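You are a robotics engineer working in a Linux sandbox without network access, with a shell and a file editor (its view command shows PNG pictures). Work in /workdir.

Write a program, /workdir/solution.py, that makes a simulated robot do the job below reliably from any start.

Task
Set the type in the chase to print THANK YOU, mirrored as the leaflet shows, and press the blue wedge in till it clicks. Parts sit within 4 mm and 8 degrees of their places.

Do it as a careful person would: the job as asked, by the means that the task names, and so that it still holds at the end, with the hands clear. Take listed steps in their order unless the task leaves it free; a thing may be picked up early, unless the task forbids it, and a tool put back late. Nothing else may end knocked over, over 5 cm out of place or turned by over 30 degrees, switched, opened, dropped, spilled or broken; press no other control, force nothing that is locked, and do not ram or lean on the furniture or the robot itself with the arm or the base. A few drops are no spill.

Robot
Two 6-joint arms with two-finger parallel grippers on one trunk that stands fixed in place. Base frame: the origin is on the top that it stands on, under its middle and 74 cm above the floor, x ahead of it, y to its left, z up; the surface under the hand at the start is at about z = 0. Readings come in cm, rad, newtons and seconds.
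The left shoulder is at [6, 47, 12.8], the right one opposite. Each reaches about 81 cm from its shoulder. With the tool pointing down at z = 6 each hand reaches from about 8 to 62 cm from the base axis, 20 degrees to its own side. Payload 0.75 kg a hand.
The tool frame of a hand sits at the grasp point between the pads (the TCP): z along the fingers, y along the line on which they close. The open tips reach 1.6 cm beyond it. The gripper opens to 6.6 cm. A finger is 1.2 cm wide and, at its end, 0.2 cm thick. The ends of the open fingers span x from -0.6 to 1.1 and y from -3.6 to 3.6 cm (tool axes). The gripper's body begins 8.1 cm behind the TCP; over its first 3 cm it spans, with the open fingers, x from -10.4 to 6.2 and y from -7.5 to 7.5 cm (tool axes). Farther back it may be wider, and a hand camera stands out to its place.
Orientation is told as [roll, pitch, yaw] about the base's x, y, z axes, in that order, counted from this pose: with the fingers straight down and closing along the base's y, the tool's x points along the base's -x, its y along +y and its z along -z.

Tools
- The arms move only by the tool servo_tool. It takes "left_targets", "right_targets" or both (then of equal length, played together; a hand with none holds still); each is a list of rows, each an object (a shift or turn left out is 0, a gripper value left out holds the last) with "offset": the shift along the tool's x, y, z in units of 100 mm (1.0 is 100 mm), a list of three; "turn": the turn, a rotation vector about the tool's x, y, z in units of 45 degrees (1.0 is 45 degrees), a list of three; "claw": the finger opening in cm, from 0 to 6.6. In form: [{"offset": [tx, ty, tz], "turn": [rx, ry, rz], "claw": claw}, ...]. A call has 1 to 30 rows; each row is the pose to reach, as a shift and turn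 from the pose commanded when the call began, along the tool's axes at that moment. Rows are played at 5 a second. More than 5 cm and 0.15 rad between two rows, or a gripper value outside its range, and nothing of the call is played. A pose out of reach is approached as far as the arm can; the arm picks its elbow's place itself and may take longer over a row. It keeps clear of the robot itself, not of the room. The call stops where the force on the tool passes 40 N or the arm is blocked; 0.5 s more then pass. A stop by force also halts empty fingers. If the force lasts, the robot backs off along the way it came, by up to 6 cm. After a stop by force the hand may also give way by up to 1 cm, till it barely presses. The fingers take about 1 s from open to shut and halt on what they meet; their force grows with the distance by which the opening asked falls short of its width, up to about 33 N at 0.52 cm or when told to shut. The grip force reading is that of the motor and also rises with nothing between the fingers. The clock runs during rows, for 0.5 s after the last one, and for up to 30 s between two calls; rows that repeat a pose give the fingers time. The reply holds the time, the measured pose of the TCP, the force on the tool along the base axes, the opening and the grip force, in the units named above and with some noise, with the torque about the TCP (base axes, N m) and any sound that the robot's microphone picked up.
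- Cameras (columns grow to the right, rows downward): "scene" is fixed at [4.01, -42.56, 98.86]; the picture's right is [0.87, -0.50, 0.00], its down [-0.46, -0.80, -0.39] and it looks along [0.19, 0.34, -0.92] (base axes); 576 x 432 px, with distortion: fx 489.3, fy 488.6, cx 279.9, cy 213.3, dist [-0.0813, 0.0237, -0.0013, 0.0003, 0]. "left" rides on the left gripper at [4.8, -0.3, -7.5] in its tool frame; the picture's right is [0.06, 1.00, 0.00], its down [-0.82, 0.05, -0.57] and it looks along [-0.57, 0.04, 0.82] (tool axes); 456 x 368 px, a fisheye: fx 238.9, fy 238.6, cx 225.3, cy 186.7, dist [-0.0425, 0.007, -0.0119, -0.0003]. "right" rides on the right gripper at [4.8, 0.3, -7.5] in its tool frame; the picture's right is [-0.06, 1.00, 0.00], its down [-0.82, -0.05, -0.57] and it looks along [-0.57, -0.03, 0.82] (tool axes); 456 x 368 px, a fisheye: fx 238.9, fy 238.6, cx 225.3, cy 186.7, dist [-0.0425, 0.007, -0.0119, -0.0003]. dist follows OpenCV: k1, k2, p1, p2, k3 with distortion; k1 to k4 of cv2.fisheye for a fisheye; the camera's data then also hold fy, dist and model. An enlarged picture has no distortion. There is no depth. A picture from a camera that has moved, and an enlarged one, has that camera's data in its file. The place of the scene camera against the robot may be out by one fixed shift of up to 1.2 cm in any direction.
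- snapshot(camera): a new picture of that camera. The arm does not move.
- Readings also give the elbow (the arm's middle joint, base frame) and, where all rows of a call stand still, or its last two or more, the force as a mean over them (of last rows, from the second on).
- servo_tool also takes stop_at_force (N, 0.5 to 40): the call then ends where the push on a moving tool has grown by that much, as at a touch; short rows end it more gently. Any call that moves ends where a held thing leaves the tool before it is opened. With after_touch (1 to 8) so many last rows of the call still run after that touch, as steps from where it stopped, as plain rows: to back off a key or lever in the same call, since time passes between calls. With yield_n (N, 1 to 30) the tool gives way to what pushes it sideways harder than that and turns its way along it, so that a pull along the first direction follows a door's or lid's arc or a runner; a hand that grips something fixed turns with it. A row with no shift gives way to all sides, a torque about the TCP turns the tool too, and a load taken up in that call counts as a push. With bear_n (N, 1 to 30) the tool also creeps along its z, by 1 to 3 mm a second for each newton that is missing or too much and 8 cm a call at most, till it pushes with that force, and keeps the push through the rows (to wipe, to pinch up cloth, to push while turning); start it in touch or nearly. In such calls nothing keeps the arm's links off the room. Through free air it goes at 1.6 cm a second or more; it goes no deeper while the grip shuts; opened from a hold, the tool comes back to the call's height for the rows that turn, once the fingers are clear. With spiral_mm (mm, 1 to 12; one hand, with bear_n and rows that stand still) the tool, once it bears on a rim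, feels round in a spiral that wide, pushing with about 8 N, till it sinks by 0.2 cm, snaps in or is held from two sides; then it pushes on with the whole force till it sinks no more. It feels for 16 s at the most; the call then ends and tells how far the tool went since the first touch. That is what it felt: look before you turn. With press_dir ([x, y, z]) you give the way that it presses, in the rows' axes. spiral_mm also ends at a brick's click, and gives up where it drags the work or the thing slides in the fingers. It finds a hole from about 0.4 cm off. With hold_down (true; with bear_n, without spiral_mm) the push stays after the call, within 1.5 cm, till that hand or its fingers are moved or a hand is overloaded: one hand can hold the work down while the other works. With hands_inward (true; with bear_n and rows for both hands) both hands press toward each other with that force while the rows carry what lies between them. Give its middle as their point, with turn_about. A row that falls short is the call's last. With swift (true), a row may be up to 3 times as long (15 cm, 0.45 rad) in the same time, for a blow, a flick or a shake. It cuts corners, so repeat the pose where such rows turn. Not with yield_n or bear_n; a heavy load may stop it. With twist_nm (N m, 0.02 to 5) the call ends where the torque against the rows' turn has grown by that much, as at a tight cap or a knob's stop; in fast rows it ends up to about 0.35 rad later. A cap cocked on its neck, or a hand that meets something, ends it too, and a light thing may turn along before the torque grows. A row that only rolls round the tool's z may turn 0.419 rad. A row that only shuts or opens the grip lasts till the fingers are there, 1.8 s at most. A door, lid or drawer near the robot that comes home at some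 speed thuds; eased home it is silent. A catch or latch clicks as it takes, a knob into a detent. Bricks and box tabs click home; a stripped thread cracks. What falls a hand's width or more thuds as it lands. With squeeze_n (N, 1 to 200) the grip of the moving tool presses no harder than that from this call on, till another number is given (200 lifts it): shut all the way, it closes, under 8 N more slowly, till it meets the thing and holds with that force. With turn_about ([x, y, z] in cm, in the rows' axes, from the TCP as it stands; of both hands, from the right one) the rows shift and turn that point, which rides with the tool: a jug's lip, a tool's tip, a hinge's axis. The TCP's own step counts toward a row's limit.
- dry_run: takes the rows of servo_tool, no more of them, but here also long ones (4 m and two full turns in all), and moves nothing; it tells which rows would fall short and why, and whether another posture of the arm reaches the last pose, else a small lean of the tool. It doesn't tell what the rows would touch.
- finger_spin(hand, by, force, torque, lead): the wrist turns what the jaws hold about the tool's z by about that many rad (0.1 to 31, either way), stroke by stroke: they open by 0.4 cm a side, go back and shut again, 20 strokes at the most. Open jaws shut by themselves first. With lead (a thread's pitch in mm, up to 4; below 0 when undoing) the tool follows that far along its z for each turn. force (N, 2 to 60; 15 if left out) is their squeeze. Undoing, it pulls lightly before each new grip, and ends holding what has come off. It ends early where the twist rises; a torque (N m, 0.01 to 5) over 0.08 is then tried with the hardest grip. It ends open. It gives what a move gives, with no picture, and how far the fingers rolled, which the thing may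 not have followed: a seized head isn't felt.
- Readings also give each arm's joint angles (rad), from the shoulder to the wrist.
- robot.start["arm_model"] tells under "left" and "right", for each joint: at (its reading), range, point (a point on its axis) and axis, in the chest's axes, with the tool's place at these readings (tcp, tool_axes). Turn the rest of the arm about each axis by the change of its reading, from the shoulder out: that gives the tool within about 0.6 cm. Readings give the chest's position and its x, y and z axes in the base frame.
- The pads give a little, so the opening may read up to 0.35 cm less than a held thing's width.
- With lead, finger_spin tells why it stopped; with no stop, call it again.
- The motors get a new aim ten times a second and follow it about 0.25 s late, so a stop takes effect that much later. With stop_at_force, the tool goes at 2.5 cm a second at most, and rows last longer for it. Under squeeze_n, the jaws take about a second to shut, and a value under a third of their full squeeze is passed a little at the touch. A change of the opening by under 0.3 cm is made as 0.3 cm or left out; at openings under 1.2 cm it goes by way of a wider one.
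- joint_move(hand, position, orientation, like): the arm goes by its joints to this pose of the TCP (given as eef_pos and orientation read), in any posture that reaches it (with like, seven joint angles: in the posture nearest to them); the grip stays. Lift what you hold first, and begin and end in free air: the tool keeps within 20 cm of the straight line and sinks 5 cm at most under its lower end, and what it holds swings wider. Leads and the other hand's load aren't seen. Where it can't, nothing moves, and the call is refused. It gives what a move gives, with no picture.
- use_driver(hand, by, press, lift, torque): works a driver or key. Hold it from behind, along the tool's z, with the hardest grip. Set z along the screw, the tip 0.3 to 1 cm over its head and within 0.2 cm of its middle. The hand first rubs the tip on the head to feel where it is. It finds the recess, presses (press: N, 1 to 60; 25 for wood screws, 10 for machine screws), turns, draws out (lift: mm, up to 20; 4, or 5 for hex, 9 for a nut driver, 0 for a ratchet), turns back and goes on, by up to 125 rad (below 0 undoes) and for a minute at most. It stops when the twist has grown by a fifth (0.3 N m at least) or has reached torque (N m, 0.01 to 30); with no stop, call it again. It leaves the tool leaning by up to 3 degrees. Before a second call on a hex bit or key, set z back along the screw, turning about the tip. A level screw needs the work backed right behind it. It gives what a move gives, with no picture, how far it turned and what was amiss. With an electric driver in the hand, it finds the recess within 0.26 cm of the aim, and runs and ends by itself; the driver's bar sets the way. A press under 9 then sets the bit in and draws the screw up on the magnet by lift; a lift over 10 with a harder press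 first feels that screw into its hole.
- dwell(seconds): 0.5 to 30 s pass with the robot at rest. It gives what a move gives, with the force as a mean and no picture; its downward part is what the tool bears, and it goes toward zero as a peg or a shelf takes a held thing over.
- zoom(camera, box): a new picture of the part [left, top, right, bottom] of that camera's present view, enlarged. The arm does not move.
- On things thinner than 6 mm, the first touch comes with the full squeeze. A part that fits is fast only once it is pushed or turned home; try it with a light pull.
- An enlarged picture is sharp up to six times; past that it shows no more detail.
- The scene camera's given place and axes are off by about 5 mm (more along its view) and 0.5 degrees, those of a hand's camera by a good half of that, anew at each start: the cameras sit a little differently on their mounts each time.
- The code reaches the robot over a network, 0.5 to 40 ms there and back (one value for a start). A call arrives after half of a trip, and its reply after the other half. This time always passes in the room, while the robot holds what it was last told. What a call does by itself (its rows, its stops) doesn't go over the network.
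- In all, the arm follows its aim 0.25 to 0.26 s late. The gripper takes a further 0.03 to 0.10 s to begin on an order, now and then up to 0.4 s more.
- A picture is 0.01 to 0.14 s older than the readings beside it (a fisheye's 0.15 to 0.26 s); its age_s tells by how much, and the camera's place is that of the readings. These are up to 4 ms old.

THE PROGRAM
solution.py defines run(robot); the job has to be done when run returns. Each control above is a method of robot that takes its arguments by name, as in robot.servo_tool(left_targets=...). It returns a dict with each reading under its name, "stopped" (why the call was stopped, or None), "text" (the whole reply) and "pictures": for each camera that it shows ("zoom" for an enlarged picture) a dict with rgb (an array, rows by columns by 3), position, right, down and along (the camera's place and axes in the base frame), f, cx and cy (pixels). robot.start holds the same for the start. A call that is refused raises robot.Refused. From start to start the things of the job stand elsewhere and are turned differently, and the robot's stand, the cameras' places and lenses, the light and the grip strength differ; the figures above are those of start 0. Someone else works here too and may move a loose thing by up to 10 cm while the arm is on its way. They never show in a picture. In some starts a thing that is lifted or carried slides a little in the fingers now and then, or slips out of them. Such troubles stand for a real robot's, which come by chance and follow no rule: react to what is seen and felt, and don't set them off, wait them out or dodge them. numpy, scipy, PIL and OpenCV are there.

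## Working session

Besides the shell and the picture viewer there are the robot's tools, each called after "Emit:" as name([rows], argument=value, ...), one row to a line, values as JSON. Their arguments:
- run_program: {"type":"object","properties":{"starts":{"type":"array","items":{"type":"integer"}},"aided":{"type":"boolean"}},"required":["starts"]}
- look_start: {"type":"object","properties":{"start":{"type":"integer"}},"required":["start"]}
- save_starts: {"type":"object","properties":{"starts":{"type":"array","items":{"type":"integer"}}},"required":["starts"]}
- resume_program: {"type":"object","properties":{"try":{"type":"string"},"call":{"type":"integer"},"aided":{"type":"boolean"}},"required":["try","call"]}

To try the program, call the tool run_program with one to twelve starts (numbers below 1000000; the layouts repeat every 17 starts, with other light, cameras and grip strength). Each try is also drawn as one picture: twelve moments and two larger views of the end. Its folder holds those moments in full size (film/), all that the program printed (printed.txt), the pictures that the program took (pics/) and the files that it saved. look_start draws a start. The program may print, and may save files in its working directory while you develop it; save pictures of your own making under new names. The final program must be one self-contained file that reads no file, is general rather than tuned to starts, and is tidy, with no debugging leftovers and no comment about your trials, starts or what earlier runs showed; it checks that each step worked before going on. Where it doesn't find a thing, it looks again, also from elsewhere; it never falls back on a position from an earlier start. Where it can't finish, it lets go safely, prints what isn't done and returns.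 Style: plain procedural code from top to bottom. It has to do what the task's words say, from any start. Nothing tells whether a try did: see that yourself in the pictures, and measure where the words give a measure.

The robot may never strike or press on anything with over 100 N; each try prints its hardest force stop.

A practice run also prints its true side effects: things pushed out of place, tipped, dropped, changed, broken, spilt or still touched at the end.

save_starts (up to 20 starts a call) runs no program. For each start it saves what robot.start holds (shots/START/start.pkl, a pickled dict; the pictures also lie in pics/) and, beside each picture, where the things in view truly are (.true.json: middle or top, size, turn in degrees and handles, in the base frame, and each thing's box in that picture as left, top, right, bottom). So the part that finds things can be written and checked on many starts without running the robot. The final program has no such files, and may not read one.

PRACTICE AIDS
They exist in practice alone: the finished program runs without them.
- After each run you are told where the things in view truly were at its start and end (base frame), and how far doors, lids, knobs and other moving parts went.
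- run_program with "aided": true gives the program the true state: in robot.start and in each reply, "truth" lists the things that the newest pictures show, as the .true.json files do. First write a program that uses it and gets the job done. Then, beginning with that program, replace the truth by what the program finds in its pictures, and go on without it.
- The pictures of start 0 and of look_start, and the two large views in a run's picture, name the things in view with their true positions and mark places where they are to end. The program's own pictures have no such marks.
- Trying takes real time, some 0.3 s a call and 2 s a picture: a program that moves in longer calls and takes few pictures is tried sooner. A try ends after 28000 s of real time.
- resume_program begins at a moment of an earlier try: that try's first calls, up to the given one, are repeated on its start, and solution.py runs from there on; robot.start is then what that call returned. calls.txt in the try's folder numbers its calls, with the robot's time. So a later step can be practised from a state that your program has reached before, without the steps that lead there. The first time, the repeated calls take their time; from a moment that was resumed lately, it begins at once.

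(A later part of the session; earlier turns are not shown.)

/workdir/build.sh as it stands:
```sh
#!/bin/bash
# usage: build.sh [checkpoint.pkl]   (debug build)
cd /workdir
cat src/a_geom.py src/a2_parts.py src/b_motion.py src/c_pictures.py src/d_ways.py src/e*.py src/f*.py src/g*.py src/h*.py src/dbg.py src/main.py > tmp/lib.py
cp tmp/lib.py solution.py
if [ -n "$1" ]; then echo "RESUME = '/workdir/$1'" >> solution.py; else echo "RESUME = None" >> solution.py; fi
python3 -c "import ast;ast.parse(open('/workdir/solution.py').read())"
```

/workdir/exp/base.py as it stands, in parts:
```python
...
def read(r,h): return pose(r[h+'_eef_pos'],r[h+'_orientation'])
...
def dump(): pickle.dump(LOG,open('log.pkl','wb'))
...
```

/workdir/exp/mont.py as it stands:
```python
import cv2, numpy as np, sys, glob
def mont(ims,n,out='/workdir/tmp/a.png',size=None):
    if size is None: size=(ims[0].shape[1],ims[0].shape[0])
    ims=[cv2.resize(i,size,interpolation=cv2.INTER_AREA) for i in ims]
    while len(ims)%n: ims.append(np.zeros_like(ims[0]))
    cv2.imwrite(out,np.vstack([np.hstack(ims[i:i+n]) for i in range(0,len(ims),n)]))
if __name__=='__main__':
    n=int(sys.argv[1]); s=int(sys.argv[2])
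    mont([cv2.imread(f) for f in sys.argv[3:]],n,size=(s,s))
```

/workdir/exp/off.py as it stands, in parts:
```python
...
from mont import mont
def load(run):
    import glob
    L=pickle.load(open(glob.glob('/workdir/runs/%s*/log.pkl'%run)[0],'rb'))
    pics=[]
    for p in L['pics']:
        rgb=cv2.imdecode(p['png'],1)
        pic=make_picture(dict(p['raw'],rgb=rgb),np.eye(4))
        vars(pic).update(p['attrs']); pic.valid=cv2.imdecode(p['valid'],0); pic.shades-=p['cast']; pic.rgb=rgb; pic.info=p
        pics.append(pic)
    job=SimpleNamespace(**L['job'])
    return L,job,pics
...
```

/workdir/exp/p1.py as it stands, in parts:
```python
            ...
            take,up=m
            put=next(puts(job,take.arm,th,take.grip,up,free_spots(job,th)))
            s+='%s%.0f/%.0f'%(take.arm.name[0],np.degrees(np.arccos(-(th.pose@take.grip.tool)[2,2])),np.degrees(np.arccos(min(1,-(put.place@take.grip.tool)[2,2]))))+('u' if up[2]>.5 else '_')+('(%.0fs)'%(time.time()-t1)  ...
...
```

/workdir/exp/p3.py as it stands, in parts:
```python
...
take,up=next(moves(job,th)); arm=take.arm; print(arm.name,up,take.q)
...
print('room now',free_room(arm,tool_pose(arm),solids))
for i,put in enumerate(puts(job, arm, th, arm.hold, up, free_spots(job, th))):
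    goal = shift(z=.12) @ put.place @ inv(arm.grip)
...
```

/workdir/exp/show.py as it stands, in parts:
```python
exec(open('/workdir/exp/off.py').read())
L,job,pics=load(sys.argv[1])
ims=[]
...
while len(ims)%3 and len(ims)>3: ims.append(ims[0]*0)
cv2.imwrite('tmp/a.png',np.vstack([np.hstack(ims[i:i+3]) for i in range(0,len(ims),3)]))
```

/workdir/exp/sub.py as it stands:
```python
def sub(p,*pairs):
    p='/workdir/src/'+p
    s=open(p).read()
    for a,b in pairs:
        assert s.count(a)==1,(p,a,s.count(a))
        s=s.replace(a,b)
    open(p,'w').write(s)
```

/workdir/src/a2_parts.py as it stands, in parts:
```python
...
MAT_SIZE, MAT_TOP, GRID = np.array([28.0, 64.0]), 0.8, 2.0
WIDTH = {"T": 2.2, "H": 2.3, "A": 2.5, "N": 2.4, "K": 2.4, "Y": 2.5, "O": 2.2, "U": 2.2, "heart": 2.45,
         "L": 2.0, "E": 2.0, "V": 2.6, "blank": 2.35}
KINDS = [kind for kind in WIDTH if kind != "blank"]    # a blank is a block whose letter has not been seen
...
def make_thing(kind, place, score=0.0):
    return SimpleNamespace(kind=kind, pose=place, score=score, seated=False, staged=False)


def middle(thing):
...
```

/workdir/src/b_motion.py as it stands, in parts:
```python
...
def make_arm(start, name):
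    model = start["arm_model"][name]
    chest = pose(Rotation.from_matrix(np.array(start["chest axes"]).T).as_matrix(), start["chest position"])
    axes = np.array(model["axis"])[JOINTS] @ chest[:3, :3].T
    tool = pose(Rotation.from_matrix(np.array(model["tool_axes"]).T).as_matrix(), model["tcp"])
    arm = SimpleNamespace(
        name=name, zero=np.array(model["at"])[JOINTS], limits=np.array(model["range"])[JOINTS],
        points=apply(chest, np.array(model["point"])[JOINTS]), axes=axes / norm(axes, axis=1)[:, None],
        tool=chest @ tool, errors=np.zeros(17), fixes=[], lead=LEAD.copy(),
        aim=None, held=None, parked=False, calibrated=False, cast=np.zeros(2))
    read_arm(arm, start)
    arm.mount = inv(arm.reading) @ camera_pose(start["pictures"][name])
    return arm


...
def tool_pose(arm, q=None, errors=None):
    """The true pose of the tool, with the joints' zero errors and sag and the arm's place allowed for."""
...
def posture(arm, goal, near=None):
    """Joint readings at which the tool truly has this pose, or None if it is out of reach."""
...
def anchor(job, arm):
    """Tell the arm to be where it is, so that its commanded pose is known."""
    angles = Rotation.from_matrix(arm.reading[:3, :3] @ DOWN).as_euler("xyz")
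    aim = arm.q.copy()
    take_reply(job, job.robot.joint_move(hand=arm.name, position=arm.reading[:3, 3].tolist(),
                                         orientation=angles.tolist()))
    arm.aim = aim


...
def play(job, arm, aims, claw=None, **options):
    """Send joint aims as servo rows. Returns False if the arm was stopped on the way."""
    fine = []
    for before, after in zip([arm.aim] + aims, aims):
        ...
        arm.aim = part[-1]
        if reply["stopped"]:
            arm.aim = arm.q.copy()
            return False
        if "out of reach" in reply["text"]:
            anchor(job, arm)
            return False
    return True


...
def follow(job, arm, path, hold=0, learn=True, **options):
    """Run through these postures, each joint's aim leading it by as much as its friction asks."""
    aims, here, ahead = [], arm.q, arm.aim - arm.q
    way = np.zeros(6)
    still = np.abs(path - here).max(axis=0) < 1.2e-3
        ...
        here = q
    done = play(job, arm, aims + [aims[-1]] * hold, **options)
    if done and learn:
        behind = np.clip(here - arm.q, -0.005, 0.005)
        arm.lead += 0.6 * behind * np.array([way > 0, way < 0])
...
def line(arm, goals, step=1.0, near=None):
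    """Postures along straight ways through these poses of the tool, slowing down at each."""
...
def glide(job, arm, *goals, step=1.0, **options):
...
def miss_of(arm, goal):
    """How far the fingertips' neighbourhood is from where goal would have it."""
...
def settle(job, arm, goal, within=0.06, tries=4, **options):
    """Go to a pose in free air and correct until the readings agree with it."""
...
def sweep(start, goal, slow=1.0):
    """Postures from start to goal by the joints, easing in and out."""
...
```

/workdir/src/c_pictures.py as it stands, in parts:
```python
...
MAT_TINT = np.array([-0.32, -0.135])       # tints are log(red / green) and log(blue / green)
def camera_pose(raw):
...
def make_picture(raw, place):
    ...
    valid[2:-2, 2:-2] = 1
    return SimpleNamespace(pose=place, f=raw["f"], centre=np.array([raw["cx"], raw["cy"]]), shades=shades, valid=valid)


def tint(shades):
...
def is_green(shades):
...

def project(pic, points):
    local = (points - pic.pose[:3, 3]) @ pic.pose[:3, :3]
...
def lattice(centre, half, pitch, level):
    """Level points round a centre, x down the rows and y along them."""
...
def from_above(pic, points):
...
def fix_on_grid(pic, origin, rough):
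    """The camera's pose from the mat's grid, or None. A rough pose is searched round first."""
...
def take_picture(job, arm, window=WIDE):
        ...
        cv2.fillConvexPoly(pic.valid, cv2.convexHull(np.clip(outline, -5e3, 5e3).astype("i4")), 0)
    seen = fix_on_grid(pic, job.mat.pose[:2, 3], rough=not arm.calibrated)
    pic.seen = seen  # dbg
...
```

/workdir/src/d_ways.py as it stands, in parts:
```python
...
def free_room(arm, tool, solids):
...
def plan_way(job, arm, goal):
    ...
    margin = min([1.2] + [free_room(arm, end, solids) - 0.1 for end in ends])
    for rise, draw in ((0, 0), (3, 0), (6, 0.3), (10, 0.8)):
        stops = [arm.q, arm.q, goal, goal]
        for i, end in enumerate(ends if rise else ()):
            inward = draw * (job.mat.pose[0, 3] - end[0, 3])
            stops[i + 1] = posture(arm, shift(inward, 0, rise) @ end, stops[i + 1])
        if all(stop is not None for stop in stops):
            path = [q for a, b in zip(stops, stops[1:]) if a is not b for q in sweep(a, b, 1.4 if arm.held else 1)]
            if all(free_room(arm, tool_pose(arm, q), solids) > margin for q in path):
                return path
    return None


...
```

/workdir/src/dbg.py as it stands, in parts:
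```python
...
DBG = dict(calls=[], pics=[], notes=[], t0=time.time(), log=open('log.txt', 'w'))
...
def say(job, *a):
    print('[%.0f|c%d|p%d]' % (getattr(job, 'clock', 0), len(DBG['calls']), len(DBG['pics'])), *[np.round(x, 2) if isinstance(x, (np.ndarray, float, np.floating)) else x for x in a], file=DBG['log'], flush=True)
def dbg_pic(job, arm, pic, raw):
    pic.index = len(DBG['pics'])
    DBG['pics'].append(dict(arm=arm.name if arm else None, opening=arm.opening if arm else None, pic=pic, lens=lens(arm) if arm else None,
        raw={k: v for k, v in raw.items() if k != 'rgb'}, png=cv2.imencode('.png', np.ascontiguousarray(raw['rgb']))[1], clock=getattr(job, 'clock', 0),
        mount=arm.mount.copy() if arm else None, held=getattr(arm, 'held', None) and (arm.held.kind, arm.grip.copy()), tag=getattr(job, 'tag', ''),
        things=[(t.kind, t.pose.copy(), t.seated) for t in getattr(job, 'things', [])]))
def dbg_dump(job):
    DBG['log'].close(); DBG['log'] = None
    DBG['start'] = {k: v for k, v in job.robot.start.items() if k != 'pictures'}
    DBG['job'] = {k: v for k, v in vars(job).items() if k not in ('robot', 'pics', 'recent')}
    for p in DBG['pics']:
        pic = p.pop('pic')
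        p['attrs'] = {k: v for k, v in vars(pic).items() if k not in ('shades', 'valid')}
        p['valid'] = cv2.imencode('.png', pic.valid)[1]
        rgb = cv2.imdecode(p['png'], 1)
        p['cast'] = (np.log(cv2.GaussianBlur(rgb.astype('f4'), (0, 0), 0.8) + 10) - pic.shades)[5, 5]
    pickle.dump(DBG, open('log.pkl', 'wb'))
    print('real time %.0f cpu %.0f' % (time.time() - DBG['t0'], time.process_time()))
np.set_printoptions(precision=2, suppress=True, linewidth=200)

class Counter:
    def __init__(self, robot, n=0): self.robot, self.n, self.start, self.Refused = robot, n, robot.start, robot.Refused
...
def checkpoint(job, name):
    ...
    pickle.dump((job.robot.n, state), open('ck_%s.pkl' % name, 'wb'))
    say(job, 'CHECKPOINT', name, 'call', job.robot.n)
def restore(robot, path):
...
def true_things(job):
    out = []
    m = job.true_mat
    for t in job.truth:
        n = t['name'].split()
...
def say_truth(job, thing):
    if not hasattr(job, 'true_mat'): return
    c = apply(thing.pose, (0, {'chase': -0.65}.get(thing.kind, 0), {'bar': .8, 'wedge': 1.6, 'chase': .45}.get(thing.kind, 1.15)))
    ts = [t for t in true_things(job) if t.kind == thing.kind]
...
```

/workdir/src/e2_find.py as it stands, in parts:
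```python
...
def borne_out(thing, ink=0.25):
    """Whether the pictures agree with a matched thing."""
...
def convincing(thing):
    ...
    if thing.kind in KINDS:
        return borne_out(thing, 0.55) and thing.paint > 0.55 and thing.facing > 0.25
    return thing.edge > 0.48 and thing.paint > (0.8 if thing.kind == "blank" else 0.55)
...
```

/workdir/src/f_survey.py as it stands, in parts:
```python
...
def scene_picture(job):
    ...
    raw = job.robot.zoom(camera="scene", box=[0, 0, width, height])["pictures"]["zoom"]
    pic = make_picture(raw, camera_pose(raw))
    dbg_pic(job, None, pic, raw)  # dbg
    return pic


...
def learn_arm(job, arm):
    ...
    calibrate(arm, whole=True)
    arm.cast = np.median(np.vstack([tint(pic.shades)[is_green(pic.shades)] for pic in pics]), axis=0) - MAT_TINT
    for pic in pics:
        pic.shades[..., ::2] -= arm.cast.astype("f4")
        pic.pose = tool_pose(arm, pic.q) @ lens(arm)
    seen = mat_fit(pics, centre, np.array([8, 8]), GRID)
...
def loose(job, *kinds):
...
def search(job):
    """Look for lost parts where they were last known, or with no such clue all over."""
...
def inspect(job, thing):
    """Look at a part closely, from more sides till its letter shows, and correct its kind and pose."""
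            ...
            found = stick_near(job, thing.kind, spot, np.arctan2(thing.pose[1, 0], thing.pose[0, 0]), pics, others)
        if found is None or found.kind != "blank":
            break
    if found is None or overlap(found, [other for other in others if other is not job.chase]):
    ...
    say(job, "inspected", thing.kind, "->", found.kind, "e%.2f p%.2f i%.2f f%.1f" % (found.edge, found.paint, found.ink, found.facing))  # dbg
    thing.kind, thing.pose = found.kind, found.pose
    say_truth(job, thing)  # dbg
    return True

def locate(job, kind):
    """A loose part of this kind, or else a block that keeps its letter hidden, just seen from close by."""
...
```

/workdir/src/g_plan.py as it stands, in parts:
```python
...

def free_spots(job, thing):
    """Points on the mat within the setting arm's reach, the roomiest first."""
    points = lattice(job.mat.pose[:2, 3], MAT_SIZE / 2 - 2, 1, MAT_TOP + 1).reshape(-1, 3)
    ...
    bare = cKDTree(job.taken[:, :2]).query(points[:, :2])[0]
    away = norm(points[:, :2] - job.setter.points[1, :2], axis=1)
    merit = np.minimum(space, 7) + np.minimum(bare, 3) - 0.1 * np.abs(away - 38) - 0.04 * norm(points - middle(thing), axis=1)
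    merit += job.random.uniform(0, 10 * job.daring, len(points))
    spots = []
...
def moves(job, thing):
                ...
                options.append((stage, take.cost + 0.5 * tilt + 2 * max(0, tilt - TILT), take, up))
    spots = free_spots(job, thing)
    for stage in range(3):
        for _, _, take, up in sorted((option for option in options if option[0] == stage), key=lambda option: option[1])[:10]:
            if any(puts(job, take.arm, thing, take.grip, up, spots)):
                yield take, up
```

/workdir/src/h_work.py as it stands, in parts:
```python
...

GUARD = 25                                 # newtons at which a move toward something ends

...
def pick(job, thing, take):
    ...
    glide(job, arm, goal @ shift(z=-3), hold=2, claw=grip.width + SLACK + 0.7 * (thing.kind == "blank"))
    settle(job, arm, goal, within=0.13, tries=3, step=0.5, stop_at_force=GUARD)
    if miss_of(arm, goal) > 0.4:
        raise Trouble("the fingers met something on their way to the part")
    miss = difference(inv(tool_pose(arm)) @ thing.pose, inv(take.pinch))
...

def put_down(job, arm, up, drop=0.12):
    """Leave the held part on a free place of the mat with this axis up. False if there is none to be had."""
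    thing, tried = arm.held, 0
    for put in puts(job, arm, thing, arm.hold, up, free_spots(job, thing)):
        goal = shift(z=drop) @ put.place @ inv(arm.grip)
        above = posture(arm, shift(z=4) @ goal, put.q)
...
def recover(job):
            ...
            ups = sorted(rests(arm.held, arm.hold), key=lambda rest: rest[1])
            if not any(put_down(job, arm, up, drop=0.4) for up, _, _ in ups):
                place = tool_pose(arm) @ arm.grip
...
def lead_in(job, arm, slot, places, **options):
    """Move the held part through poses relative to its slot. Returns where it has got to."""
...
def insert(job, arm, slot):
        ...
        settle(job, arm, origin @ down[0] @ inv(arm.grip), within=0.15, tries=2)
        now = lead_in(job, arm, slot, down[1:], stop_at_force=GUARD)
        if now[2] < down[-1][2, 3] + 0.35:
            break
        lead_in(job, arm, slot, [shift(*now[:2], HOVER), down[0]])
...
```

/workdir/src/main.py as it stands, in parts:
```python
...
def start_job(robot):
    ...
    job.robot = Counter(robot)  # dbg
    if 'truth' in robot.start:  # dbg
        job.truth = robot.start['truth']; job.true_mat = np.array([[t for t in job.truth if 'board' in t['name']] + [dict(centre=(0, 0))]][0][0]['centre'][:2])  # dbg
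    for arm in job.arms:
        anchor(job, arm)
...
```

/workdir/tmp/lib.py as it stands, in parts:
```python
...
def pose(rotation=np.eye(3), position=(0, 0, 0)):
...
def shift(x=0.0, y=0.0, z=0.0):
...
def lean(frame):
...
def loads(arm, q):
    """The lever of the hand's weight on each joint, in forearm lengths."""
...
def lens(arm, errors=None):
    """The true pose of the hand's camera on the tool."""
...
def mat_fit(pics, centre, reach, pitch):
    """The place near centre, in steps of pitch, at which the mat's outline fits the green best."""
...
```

```bash
cd /workdir && export OMP_NUM_THREADS=1 OPENBLAS_NUM_THREADS=1 && python3 - <<'E'
exec(open('exp/sub.py').read())
sub('b_motion.py',
("aim=None, held=None, parked=False,","aim=None, adrift=True, held=None, parked=False,"),
("    arm.aim = aim\n","    arm.aim, arm.adrift = aim, False\n"),
('''        if reply["stopped"]:
            arm.aim = arm.q.copy()
            return False
        if "out of reach" in reply["text"]:
            anchor(job, arm)
            return False
''','''        if reply["stopped"] or "out of reach" in reply["text"]:
            arm.aim, arm.adrift = arm.q.copy(), True
            return False
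'''),
('''    aims, here, ahead = [], arm.q, arm.aim - arm.q
''','''    if arm.adrift and tool_pose(arm)[2, 3] > 6.5:
        anchor(job, arm)
    aims, here, ahead = [], arm.q, arm.aim - arm.q
    before = arm.q, arm.aim  # dbg
'''),
('''    if done and learn:
''','''    DBG['notes'].append(dict(arm=arm.name, before=before, aim=arm.aim, goal=here, q=arm.q, way=way, done=done, learn=learn, hold=hold, options=options, held=arm.held and arm.held.kind, adrift=arm.adrift, aims=np.array(aims), force=arm.force, clock=job.clock))  # dbg
    if done and learn:
'''))
sub('c_pictures.py',
('''def project(pic, points):''','''def cast_of(shades, share):
    """A camera's colour cast, the greenest share of these shades being the mat's."""
    colour = tint(shades)
    return np.median(colour[colour[:, 0] <= np.quantile(colour[:, 0], share)], axis=0) - MAT_TINT


def recast(pic, cast):
    pic.shades[..., ::2] -= (cast - pic.cast).astype("f4")
    pic.cast = cast


def project(pic, points):'''),
('''    return SimpleNamespace(pose=place, f=raw["f"], centre=np.array([raw["cx"], raw["cy"]]), shades=shades, valid=valid)''',
'''    return SimpleNamespace(pose=place, f=raw["f"], centre=np.array([raw["cx"], raw["cy"]]),
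                           shades=shades, valid=valid, cast=np.zeros(2))'''),
('''    pic.shades[..., ::2] -= arm.cast.astype("f4")
''',''),
('''    seen = fix_on_grid(''','''    recast(pic, arm.cast if arm.calibrated else cast_of(pic.shades[pic.valid > 0], 0.3))
    seen = fix_on_grid('''))
sub('f_survey.py',
('''    pic = make_picture(raw, camera_pose(raw))
''','''    pic = make_picture(raw, camera_pose(raw))
    shades, valid = from_above(pic, lattice((32, 0), (18, 45), 0.5, MAT_TOP))
    recast(pic, cast_of(shades[valid], 0.12))
'''),
('''    arm.cast = np.median(np.vstack([tint(pic.shades)[is_green(pic.shades)] for pic in pics]), axis=0) - MAT_TINT
    for pic in pics:
        pic.shades[..., ::2] -= arm.cast.astype("f4")
''','''    arm.cast = np.median(np.vstack([tint(pic.shades)[is_green(pic.shades)] + pic.cast for pic in pics]), axis=0) - MAT_TINT
    for pic in pics:
        recast(pic, arm.cast)
'''),
('''        if found is None or found.kind != "blank":
            break''','''        if found is None or found.kind not in WIDTH or found.ink > 0.75:
            break'''),
('''    thing.kind, thing.pose = found.kind, found.pose
''','''    thing.kind, thing.pose, thing.ink = found.kind, found.pose, found.ink
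'''))
s=open('src/f_survey.py').read()
s=s[:s.index('def locate(')]+'''def certainty(thing):
    """How far a block's reading is to be trusted: below 0.75 unless it was seen well and stands face up."""
    return thing.ink - (lean(thing.pose) > 0.8)


def locate(job, kind):
    """A loose part of this kind, just seen from close by; or else a block to be turned over and read again."""
    searches, seen = 0, []
    for _ in range(30):
        blocks = sorted(loose(job, *WIDTH) if kind in KINDS else [], key=certainty)
        known = sorted(loose(job, kind), key=lambda thing: 20 * lean(thing.pose) + norm(middle(thing) - job.setter.points[1]))
        doubted = [thing for thing in blocks if certainty(thing) < 0.75 + searches and all(thing is not other for other in seen)]
        if known or (doubted and not job.clues):
            thing = (known or doubted)[0]
            seen.append(thing)
            if inspect(job, thing) and thing.kind == kind:
                return thing
        elif blocks and certainty(blocks[0]) <= 0 and not job.clues:
            return blocks[0]
        elif searches < 2:
            searches += not job.clues
            search(job)
        else:
            break
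    return None
'''
open('src/f_survey.py','w').write(s)
sub('a2_parts.py',("score=score, seated","score=score, ink=0.0, seated"))
sub('e2_find.py',("return borne_out(thing, 0.55) and","return borne_out(thing, 0.64) and"))
sub('d_ways.py',('''    for rise, draw in ((0, 0), (3, 0), (6, 0.3), (10, 0.8)):
        stops = [arm.q, arm.q, goal, goal]
        for i, end in enumerate(ends if rise else ()):
            inward = draw * (job.mat.pose[0, 3] - end[0, 3])
            stops[i + 1] = posture(arm, shift(inward, 0, rise) @ end, stops[i + 1])
        if all(stop is not None for stop in stops):
            path = [q for a, b in zip(stops, stops[1:]) if a is not b for q in sweep(a, b, 1.4 if arm.held else 1)]
            if all(free_room(arm, tool_pose(arm, q), solids) > margin for q in path):
                return path
    return None
''','''
    def leg(start, end):
        path = [] if start is end else sweep(start, end, 1.4 if arm.held else 1)
        return path if all(free_room(arm, tool_pose(arm, q), solids) > margin for q in path) else None

    def stops(q, tool):
        """The posture itself, and others that are raised and drawn toward the mat's middle line."""
        yield 0, q
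        for rise, draw in ((3, 0), (6, 0.3), (3, 0.8), (10, 0.8), (6, 1.3)):
            stop = posture(arm, shift(draw * (job.mat.pose[0, 3] - tool[0, 3]), 0, rise) @ tool, q)
            if stop is not None and leg(q, stop):
                yield rise + 8 * draw, stop

    direct = leg(arm.q, goal)
    if direct is not None:
        return direct
    for (_, first), (_, last) in sorted(product(stops(arm.q, ends[0]), stops(goal, ends[1])), key=lambda pair: pair[0][0] + pair[1][0]):
        legs = leg(first, last), leg(arm.q, first), leg(last, goal)
        if None not in legs:
            return legs[1] + legs[0] + legs[2]
    return None
'''))
sub('g_plan.py',('''def free_spots(job, thing):
    """Points on the mat within the setting arm's reach, the roomiest first."""''','''def free_spots(job, arm, thing):
    """Points on the mat within easy reach of this arm and the setting one, the roomiest first."""'''),
('''    away = norm(points[:, :2] - job.setter.points[1, :2], axis=1)
    merit = np.minimum(space, 7) + np.minimum(bare, 3) - 0.1 * np.abs(away - 38) - 0.04 * norm(points - middle(thing), axis=1)
''','''    away, stretch = [norm(points[:, :2] - one.points[1, :2], axis=1) for one in (job.setter, arm)]
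    merit = np.minimum(space, 7) + np.minimum(bare, 3) - 0.04 * norm(points - middle(thing), axis=1)
    merit -= 0.1 * np.abs(away - 38) + 0.25 * np.maximum(np.maximum(away, stretch) - 52, 0)
'''),
("    spots = free_spots(job, thing)\n","    spots = {arm.name: free_spots(job, arm, thing) for arm in job.arms}\n"),
("take.grip, up, spots)):","take.grip, up, spots[take.arm.name])):"))
sub('h_work.py',("free_spots(job, thing)","free_spots(job, arm, thing)"),
("def put_down(job, arm, up, drop=0.12):","def put_down(job, arm, up):"),("shift(z=drop)","shift(z=0.08)"),(", drop=0.4",""),
('''    settle(job, arm, goal, within=0.13, tries=3, step=0.5, stop_at_force=GUARD)
    if miss_of(arm, goal) > 0.4:
''','''    for _ in range(2):
        arrived = glide(job, arm, goal, step=0.5, hold=1, stop_at_force=GUARD)
        if not (arrived and 0.25 < miss_of(arm, goal) < 0.8):
            break
        glide(job, arm, goal @ shift(z=-1.5), step=0.5)
    if miss_of(arm, goal) > 0.5:
'''),
('''        now = lead_in(job, arm, slot, down[1:], stop_at_force=GUARD)
        if now[2] < down[-1][2, 3] + 0.35:
''','''        now = lead_in(job, arm, slot, down[1:], stop_at_force=GUARD)
        if now[2] < down[-1][2, 3] + (0.35 if arm.force[2] > 10 else 0.65):
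'''),("GUARD = 25 ","GUARD = 30 "))
sub('main.py',('''    if 'truth' in robot.start:  # dbg
        job.truth = robot.start['truth']; job.true_mat = np.array([[t for t in job.truth if 'board' in t['name']] + [dict(centre=(0, 0))]][0][0]['centre'][:2])  # dbg
''',''))
sub('dbg.py',('''    m = job.true_mat
''','''    m = job.true_mat
'''),("    if not hasattr(job, 'true_mat'): return\n","""    if not hasattr(job, 'truth'): return
    for t in job.truth:
        if 'board' in t['name']: job.true_mat = np.array(t['centre'][:2])
        if 'chase' in t['name'] and not hasattr(job, 'true_mat'): job.true_mat = np.array(t['centre'][:2]) + (3.2, 0)
    if not hasattr(job, 'true_mat'): job.true_mat = np.array([22.5, 2.0])
"""),("        p['cast'] = (np","        p['shift'] = (np"))
E
sed -n '/^    for _ in range(2):/,/raise/p' src/h_work.py; sed -i "s/pic.shades-=p\['cast'\]/pic.shades-=p.get('shift',p.get('cast'))/" exp/off.py; sed -i 's/free_spots(job,th)/free_spots(job,take.arm,th)/; s/free_spots(job, th)/free_spots(job,arm,th)/' exp/p1.py exp/p3.py; ./build.sh; python3 exp/p3.py | cut -c1-200 | head -12
```

```text
    for _ in range(2):
        arrived = glide(job, arm, goal, step=0.5, hold=1, stop_at_force=GUARD)
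        if not (arrived and 0.25 < miss_of(arm, goal) < 0.8):
            break
        glide(job, arm, goal @ shift(z=-1.5), step=0.5)
    if miss_of(arm, goal) > 0.5:
        raise Trouble("the fingers met something on their way to the part")
[  5.23 -18.86   1.48]
right [0. 0. 1.] [ 1.99  0.33  2.13 -0.53  1.31 -0.49]
room now 3.6206733626701744
[32.68 10.16] [ 1.32  1.02  0.76 -0.7   1.27  1.59] True True
[np.float64(3.6), np.float64(2.3), np.float64(0.1), np.float64(-1.8), np.float64(-2.8), np.float64(-4.0), np.float64(-4.3), np.float64(-4.3), np.float64(-4.2), np.float64(-4.3), np.float64(-4.2), np.f
['mat', 'trunk', 'trunk', 'trunk', 'trunk', 'trunk', 'trunk', 'trunk', 'trunk', 'trunk', 'trunk', 'trunk', 'trunk', 'trunk', 'K', 'K', 'chase', 'mat', 'mat', 'mat']
[[4.0, -18.0, 6.0], [4.0, -16.0, 6.0], [5.0, -14.0, 6.0], [5.0, -12.0, 6.0], [6.0, -9.0, 6.0], [7.0, -7.0, 6.0], [8.0, -5.0, 6.0], [9.0, -3.0, 6.0], [11.0, -1.0, 6.0], [12.0, 1.0, 6.0], [14.0, 3.0, 6.
[32.68 10.16] [ 1.19  0.82  1.02 -0.3   0.95  0.91] True True
[32.68 10.16] [1.1  0.75 1.17 0.02 0.74 0.16] True True
[32.68 10.16] [ 0.96  0.71  1.37  0.9   0.55 -1.14] True True
[32.68 10.16] [ 0.95  0.97  0.73  0.56  1.24 -1.19] False False
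[27.68 16.16] [ 1.36  0.93  0.94 -0.67  0.88  1.29] True True
```

```bash
cd /workdir && export OMP_NUM_THREADS=1 OPENBLAS_NUM_THREADS=1 && python3 - <<'E'
exec(open('exp/sub.py').read())
sub('h_work.py',('''    for _ in range(2):
        arrived = glide(job, arm, goal, step=0.5, hold=1, stop_at_force=GUARD)
        if not (arrived and 0.25 < miss_of(arm, goal) < 0.8):
            break
        glide(job, arm, goal @ shift(z=-1.5), step=0.5)
''','''    if glide(job, arm, goal, step=0.5, hold=1, stop_at_force=GUARD) and 0.25 < miss_of(arm, goal) < 0.8:
        glide(job, arm, goal @ shift(z=-1.5), step=0.5)
        glide(job, arm, goal, step=0.5, hold=1, stop_at_force=GUARD)
'''))
E
./build.sh; cat > exp/c1.py <<'E'
exec(open('/workdir/exp/off.py').read())
import glob
for run in sorted(glob.glob('runs/01[67]_*')):
    run=run[5:]
    L=pickle.load(open('runs/%s/log.pkl'%run,'rb'))
    P=[]
    for p in L['pics'][:2]:
        pic=make_picture(dict(p['raw'],rgb=cv2.imdecode(p['png'],1)),camera_pose(p['raw']))
        shades, valid = from_above(pic, lattice((32, 0), (18, 45), 0.5, MAT_TOP))
        recast(pic, cast_of(shades[valid], 0.12)); P.append(pic)
    out=[]
    for a in ('left','right'):
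        cs=[]
        for p in [p for p in L['pics'] if p['arm']==a][:9]:
            pic=make_picture(dict(p['raw'],rgb=cv2.imdecode(p['png'],1)),np.eye(4)); v=cv2.imdecode(p['valid'],0)
            cs.append(cast_of(pic.shades[v>0],0.3))
        out.append((np.median(cs,axis=0),np.ptp(cs,axis=0),[x.cast for x in L['job']['arms'] if x.name==a][0]))
    print(run,P[0].cast,P[1].cast,mat_fit(P, np.array([32.0, 0.0]), np.array([22, 40]), 0.5),L['job']['mat'].pose[:2,3],*out[0],*out[1])
E
python3 exp/c1.py
```

```text
016_start0 [ 0.02 -0.02] [ 0.02 -0.02] [ 33.  -17.5] [ 33.38 -18.01] [-0.02  0.01] [0.01 0.  ] [-0.02  0.02] [-0.    0.01] [0.01 0.  ] [0.   0.01]
016_start1 [-0.02  0.03] [-0.03  0.03] [ 32.5 -12.5] [ 32.67 -13.46] [-0.02  0.05] [0.01 0.01] [-0.01  0.05] [-0.01  0.02] [0.01 0.  ] [0.   0.02]
017_start2 [-0.01 -0.06] [-0.02 -0.06] [ 32.  -17.5] [ 32.62 -18.11] [ 0.02 -0.05] [0.01 0.  ] [ 0.02 -0.05] [ 0.   -0.04] [0.01 0.01] [ 0.01 -0.04]
017_start3 [ 0.   -0.03] [ 0.   -0.02] [ 34. -10.] [32.85 -8.28] [ 0.03 -0.06] [0.01 0.  ] [ 0.04 -0.05] [-0.01 -0.  ] [0. 0.] [-0.  0.]
017_start4 [-0.03  0.02] [-0.03  0.02] [22.5  2.5] [21.68  2.16] [-0.01 -0.02] [0.01 0.  ] [-0.01 -0.01] [-0.08  0.03] [0.   0.01] [-0.07  0.03]
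017_start5 [-0.   -0.01] [-0.   -0.01] [ 33.5 -17.5] [ 32.73 -17.8 ] [-0.01 -0.01] [0.01 0.  ] [-0.   -0.01] [-0.03  0.01] [0.01 0.01] [-0.02  0.01]
017_start6 [0.02 0.01] [0.02 0.01] [32.  -9.5] [32.21 -8.19] [0.01 0.01] [0.01 0.  ] [0.02 0.01] [ 0.01 -0.  ] [0.01 0.  ] [0.02 0.  ]
017_start7 [ 0.11 -0.06] [ 0.11 -0.06] [ 32.5 -18.5] [ 32.31 -18.12] [ 0.03 -0.03] [0.01 0.  ] [ 0.04 -0.03] [ 0.18 -0.12] [0.01 0.  ] [0. 0.]
017_start8 [-0.01 -0.02] [-0.01 -0.02] [ 32.5 -12.5] [ 32.67 -12.89] [ 0.03 -0.04] [0.01 0.  ] [ 0.04 -0.03] [-0.01 -0.03] [0.01 0.  ] [ 0.   -0.03]
017_start9 [ 0.05 -0.09] [ 0.04 -0.09] [31.5 -8.5] [32.51 -7.78] [ 0.07 -0.09] [0.01 0.  ] [ 0.08 -0.09] [ 0.06 -0.1 ] [0.01 0.  ] [ 0.06 -0.09]
```

Emit:
run_program(starts=[3,4,5,7,10,11,12,13,14,15,16], aided=true)

```text
start 3: the program ran to its end; ended at 1273 s after 690 calls; force stops 0; side effects: none; picture: runs/018_start3/film.png
truly, at the start (base frame, cm): letter t type block middle [35.5, 10.2, 2.0], turned 104.0 degrees; letter h type block middle [15.6, -36.9, 1.1], turned -100.0 degrees; letter a type block middle [16.8, -23.1, 1.6], turned -35.0 degrees; letter n type block middle [27.0, 23.3, 2.0], turned 154.0 degrees; letter k type block middle [42.6, -32.9, 2.0], turned -102.0 degrees; heart type block middle [17.9, -17.8, 1.8], turned 53.0 degrees; letter y type block middle [17.2, 17.4, 1.6], turned -50.0 degrees; letter o type block middle [17.1, 23.5, 1.2], turned 166.0 degrees; letter u type block middle [38.2, 18.8, 2.0], turned -20.0 degrees; heart type block middle [18.6, -12.6, 2.0], turned -25.0 degrees; walnut spacing bar middle [36.5, -28.0, 1.6], turned -88.0 degrees; blue locking wedge middle [40.6, -10.0, 1.6], turned -105.0 degrees; steel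 chase middle [29.3, -8.0, 1.6], turned -90.0 degrees; type project board middle [32.5, -8.0, 0.4], turned -90.0 degrees; letter l type block middle [29.2, -21.5, 2.0], turned -176.0 degrees; letter v type block middle [23.0, 5.5, 2.0], turned -86.0 degrees
truly, at the end (base frame, cm): letter t type block middle [33.2, -12.9, 2.3], turned -90.0 degrees; letter h type block middle [33.2, -10.7, 2.3], turned 90.0 degrees; letter a type block middle [33.2, -8.3, 2.3], turned -90.0 degrees; letter n type block middle [33.2, -5.8, 2.3], turned -90.0 degrees; letter k type block middle [33.2, -3.3, 2.3], turned -90.0 degrees; heart type block middle [28.6, -3.4, 2.3], turned -90.0 degrees; letter y type block middle [28.6, -10.3, 2.3], turned -90.0 degrees; letter o type block middle [28.6, -8.0, 2.3], turned 90.0 degrees; letter u type block middle [28.6, -5.8, 2.3], turned -90.0 degrees; heart type block middle [28.6, -12.8, 2.3], turned -90.0 degrees; walnut spacing bar middle [30.9, -8.1, 1.9], turned 90.0 degrees; blue locking wedge middle [26.2, -8.0, 2.7], turned 90.0 degrees; letter e type block middle [23.0, -33.9, 2.0], turned 1.0 degrees; letter l type block middle [29.2, -21.5, 2.0], turned -176.0 degrees
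THANK YOU is set and the wedge has clicked in
real time 3062 cpu 307

start 4: the simulator could not run this start; take another

start 5: the program ran to its end; ended at 1326 s after 696 calls; force stops 0; side effects: none; picture: runs/018_start5/film.png
truly, at the start (base frame, cm): letter t type block middle [25.1, 13.4, 2.0], turned 133.0 degrees; letter h type block middle [37.5, -52.8, 1.1], turned -51.0 degrees; letter a type block middle [42.0, -47.0, 2.0], turned 135.0 degrees; letter n type block middle [16.1, 7.7, 1.2], turned 88.0 degrees; letter k type block middle [23.0, -31.5, 2.0], turned -88.0 degrees; heart type block middle [21.9, -37.0, 2.0], turned -43.0 degrees; letter y type block middle [33.8, 13.4, 2.0], turned -19.0 degrees; letter o type block middle [25.1, 6.5, 2.0], turned -34.0 degrees; letter u type block middle [20.0, -20.7, 2.0], turned 170.0 degrees; heart type block middle [24.5, 0.2, 2.0], turned -107.0 degrees; walnut spacing bar middle [36.5, -38.0, 1.6], turned -88.0 degrees; blue locking wedge middle [43.9, -36.2, 1.6], turned 87.0 degrees; letter v type block middle [23.0, -4.5, 2.0], turned -86.0 degrees; steel chase middle [29.3, -18.0, 1.6], turned -90.0 degrees; type project board middle [32.5, -18.0, 0.4], turned -90.0 degrees; letter l type block middle [29.2, -31.5, 2.0], turned -176.0 degrees
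truly, at the end (base frame, cm): letter t type block middle [33.2, -22.8, 2.3], turned -90.0 degrees; letter h type block middle [33.2, -20.5, 2.3], turned 90.0 degrees; letter a type block middle [33.2, -18.1, 2.3], turned -90.0 degrees; letter n type block middle [33.3, -15.7, 2.3], turned 90.0 degrees; letter k type block middle [33.3, -13.2, 2.3], turned -90.0 degrees; heart type block middle [28.6, -22.6, 2.3], turned -90.0 degrees; letter y type block middle [28.6, -20.1, 2.3], turned -90.0 degrees; letter o type block middle [28.6, -17.8, 2.3], turned 90.0 degrees; letter u type block middle [28.6, -15.6, 2.3], turned -90.0 degrees; heart type block middle [28.6, -13.3, 2.3], turned -90.0 degrees; walnut spacing bar middle [30.9, -18.0, 1.9], turned 90.0 degrees; blue locking wedge middle [26.3, -17.9, 2.7], turned -90.0 degrees; letter e type block middle [23.0, -43.9, 2.0], turned 1.0 degrees; letter l type block middle [29.2, -31.5, 2.0], turned -176.0 degrees; steel chase middle [29.4, -17.9, 1.6], turned -90.0 degrees; type project board middle [32.5, -18.0, 0.4], turned -90.0 degrees
setting the T: the part has been moved
THANK YOU is set and the wedge has clicked in
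real time 3136 cpu 318

start 7: the simulator could not run this start; take another

start 10: the simulator could not run this start; take another

start 11: the simulator could not run this start; take another

start 12: the simulator could not run this start; take another

start 13: the simulator could not run this start; take another

start 14: the simulator could not run this start; take another

start 15: the simulator could not run this start; take another

start 16: the simulator could not run this start; take another
```

```bash
cd /workdir; free -m; nproc; df -h /workdir | tail -1; ls runs | tail -12; for s in 4 7 10 11 12 13 14 15 16; do echo "== $s: $(ls runs/018_start$s 2>/dev/null | wc -l) $(tail -1 runs/018_start$s/log.txt 2>/dev/null| cut -c1-100)"; done; cat /sys/fs/cgroup/memory.max /sys/fs/cgroup/memory.events 2>/dev/null; du -sh runs
```

```text
               total        used        free      shared  buff/cache   available
Mem:            3984         360        3527          13         325        3624
Swap:              0           0           0
2
/dev/vda        252G  3.3G   78G   4% /
017_start9
018_start10
018_start11
018_start12
018_start13
018_start14
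018_start15
018_start16
018_start3
018_start4
018_start5
018_start7
== 4: 15 [778|c250|p91]    led to [ 0.2  -0.03  0.36] now [ 0.07 -0.12  0.39] [0.05 0.37 0.25] F [-4.1 20.1  
== 7: 17 [769|c253|p96] CHECKPOINT 8_0 call 446
== 10: 16 [800|c255|p95]     est O [27.26 14.38  1.9 ] yaw 152.1 lean 0.0 | true [27.22 14.33  2.  ] 152.0 0 [
== 11: 17 [821|c268|p96] CHECKPOINT 8_1 call 461
== 12: 16 [778|c248|p94] CHECKPOINT 7_1 call 437
== 13: 16 [778|c248|p95] LOST O [35.65  8.39  1.85]
== 14: 16 [781|c252|p95]     est O [19.38 32.99  1.96] yaw -40.8 lean 0.0 | true [19.33 32.99  2.  ] 139.0 0 [
== 15: 17 [804|c261|p101]     est U [32.7   8.18  1.94] yaw -34.1 lean 0.0 | true [32.74  8.17  2.  ] -34.0 0 
== 16: 16 [790|c253|p93] CHECKPOINT 8_0 call 439
1.8G	runs
```

```bash
cd /workdir && python3 - <<'E'
exec(open('exp/sub.py').read())
s=open('src/dbg.py').read()
a=s.index('def dbg_pic'); b=s.index('np.set_printoptions')
s=s[:a]+'''def dbg_pic(job, arm, pic, raw):
    pic.index = len(DBG['pics'])
    name = 'dbg%03d.jpg' % (pic.index + 1)
    cv2.imwrite(name, np.ascontiguousarray(raw['rgb'][..., ::-1]), [cv2.IMWRITE_JPEG_QUALITY, 97, cv2.IMWRITE_JPEG_SAMPLING_FACTOR, cv2.IMWRITE_JPEG_SAMPLING_FACTOR_444])
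    DBG['pics'].append(dict(arm=arm.name if arm else None, opening=arm.opening if arm else None, pic=pic, lens=lens(arm) if arm else None,
        raw={k: v for k, v in raw.items() if k != 'rgb'}, file=name, clock=getattr(job, 'clock', 0), valid=cv2.imencode('.png', pic.valid)[1],
        mount=arm.mount.copy() if arm else None, held=getattr(arm, 'held', None) and (arm.held.kind, arm.grip.copy()),
        things=[(t.kind, t.pose.copy(), t.seated) for t in getattr(job, 'things', [])]))
    if hasattr(job, 'setter'): dbg_slim(1)
def dbg_slim(keep=0):
    for p in DBG['pics'][:len(DBG['pics']) - keep]:
        if 'pic' in p: p['attrs'] = {k: v for k, v in vars(p.pop('pic')).items() if k not in ('shades', 'valid')}
def dbg_dump(job, end=True):
    dbg_slim()
    DBG['start'] = {k: v for k, v in job.robot.start.items() if k != 'pictures'}
    DBG['job'] = {k: v for k, v in vars(job).items() if k not in ('robot', 'pics', 'recent')}
    pickle.dump(dict(DBG, log=None), open('log.pkl', 'wb'))
    if end:
        import resource
        print('real %.0f cpu %.0f mem %.0f' % (time.time() - DBG['t0'], time.process_time(), resource.getrusage(0).ru_maxrss / 1e3))
'''+s[b:]
s=s.replace("    say(job, 'CHECKPOINT', name,","    dbg_dump(job, False)\n    say(job, 'CHECKPOINT', name,")
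open('src/dbg.py','w').write(s)
s=open('exp/off.py').read()
s=s.replace("    L=pickle.load(open(glob.glob('/workdir/runs/%s*/log.pkl'%run)[0],'rb'))","    d='/workdir/runs/%s/'%run\n    L=pickle.load(open(d+'log.pkl','rb'))")
s=s.replace("def load(run):","def load(run,only=None):")
s=s.replace("    for p in L['pics']:\n        rgb=cv2.imdecode(p['png'],1)","    for i,p in enumerate(L['pics']):\n        if only is not None and i+1 not in only: pics.append(None); continue\n        rgb=cv2.imdecode(p['png'],1) if 'png' in p else cv2.imread(d+p['file'])[...,::-1].copy()")
s=s.replace("pic.shades-=p.get('shift',p.get('cast'))","pic.shades-=p.get('shift',p.get('cast',np.float32([pic.cast[0],0,pic.cast[1]])))")
open('exp/off.py','w').write(s)
E
sed -i 's/load(sys.argv\[1\])/load(sys.argv[1],[int(a) for a in sys.argv[2:]])/' exp/show.py; ls runs/018_start3/pics | head -4; du -sh runs/018_start3/pics;  for s in 3 4 5 7 10 11 12 13 14 15 16; do echo "== $s"; grep -h "TROUBLE\|LOST\|UNSEATED\|reply\|no view\|SLID\|blank ->" runs/018_start$s/log.txt | grep -v "heard: snap" | cut -c1-150; done
```

```text
000_left.json
000_left.png
000_right.json
000_right.png
45M	runs/018_start3/pics
== 3
[341|c94|p46] inspected blank -> H e0.63 p0.95 i0.89 f0.7
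[827|c264|p97]    in hand SLID 1.20/1.25 e0.69 p1.00 i0.92 [ 0.3   2.11 -0.3  -0.15  0.02  0.  ]
[1112|c348|p121]    in hand SLID 1.24/1.33 e0.74 p0.98 i0.95 [-0.6   1.76  0.37  0.08  0.03  0.02]
== 4
[508|c156|p63]    in hand SLID 1.04/1.09 e0.68 p1.00 i0.83 [-0.29  1.68  0.19 -0.05  0.05  0.1 ]
[665|c210|p79]    in hand SLID 0.61/0.67 e0.77 p0.91 i0.00 [-0.18 -0.99  0.08 -0.1   0.05 -0.17]
== 5
[295|c77|p41] LOST T [33.46  0.27  1.84]
[295|c77|p41] TROUBLE the part has been moved
[452|c125|p56] inspected blank -> H e0.59 p0.96 i0.85 f1.0
[610|c178|p71] inspected blank -> N e0.60 p0.93 i0.92 f1.0
[1068|c319|p113]    in hand SLID 1.15/1.19 e0.70 p0.90 i0.83 [ 0.3   1.07 -0.55  0.12 -0.02 -0.17]
[1287|c397|p138]    in hand SLID 0.83/0.97 e0.60 p0.84 i0.00 [ 0.45 -5.7   0.84 -0.14 -0.   -0.12]
== 7
[340|c98|p48]    in hand SLID 1.18/1.23 e0.71 p1.00 i0.89 [ 0.16  1.75 -0.23 -0.03  0.02  0.08]
[417|c125|p58] inspected blank -> N e0.70 p0.94 i0.88 f1.0
[660|c211|p85]    in hand SLID 1.28/1.32 e0.71 p0.99 i0.96 [ 0.05  1.89  0.15  0.11  0.01 -0.12]
== 10
== 11
[347|c98|p48]    in hand SLID 1.19/1.24 e0.73 p0.96 i0.90 [-0.2   1.63  0.14 -0.04  0.02 -0.05]
[532|c166|p69]    in hand SLID 1.23/1.28 e0.73 p0.96 i0.92 [ 0.15  1.57  0.42  0.03  0.05 -0.2 ]
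== 12
[253|c62|p39] inspected blank -> blank e0.63 p0.93 i0.00 f0.0
[270|c65|p41] inspected blank -> T e0.66 p0.97 i0.91 f1.0
[519|c157|p67]    in hand SLID 1.07/1.13 e0.67 p0.96 i0.84 [ 0.16  1.85  0.55  0.09  0.01 -0.12]
== 13
[625|c195|p80] inspected blank -> heart e0.64 p0.98 i0.94 f1.0
[778|c248|p95] LOST O [35.65  8.39  1.85]
== 14
[291|c77|p43] inspected blank -> H e0.63 p0.95 i0.82 f1.0
== 15
== 16
[427|c126|p58] inspected blank -> N e0.54 p0.95 i0.90 f1.0
[563|c170|p69]    in hand SLID 1.10/1.17 e0.69 p0.96 i0.93 [-0.03 -3.04  0.72 -0.03  0.09 -0.51]
```

```bash
cd /workdir && export OMP_NUM_THREADS=1 OPENBLAS_NUM_THREADS=1 && ./build.sh && cat > exp/l1.py <<'E'
exec(open('/workdir/exp/off.py').read())
import matplotlib; matplotlib.use('Agg'); import matplotlib.pyplot as plt
fig,ax=plt.subplots(4,6,figsize=(18,11))
r=0
for run in sys.argv[1:]:
    L=pickle.load(open('runs/%s/log.pkl'%run,'rb'))
    for arm in L['job']['arms']:
        N=[n for n in L['notes'] if n['arm']==arm.name and n['done'] and n['learn'] and n['hold']>0 and not n['adrift']]
        d=np.array([n['aim']-n['q'] for n in N])*1e3; w=np.array([n['way'] for n in N]); ld=np.array([loads(arm,n['q']) for n in N])
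        moved=np.array([np.abs(n['q']-n['before'][0]) for n in N])
        for j in range(6):
            x=ld[:,j] if j else [n['clock'] for n in N]
            if j==5: x=[n['q'][5] for n in N]
            ax[r,j].scatter(x,d[:,j],c=w[:,j],cmap='coolwarm',s=np.where(moved[:,j]>0.02,14,3)); ax[r,j].set_title('%s %s j%d'%(run,arm.name,j),fontsize=9)
        r+=1
plt.tight_layout(); plt.savefig('tmp/a.png',dpi=80)
E
python3 exp/l1.py 018_start3 018_start5
```

```text
Traceback (most recent call last):
  File "/workdir/exp/l1.py", line 2, in <module>
    import matplotlib; matplotlib.use('Agg'); import matplotlib.pyplot as plt
    ^^^^^^^^^^^^^^^^^
ModuleNotFoundError: No module named 'matplotlib'
```

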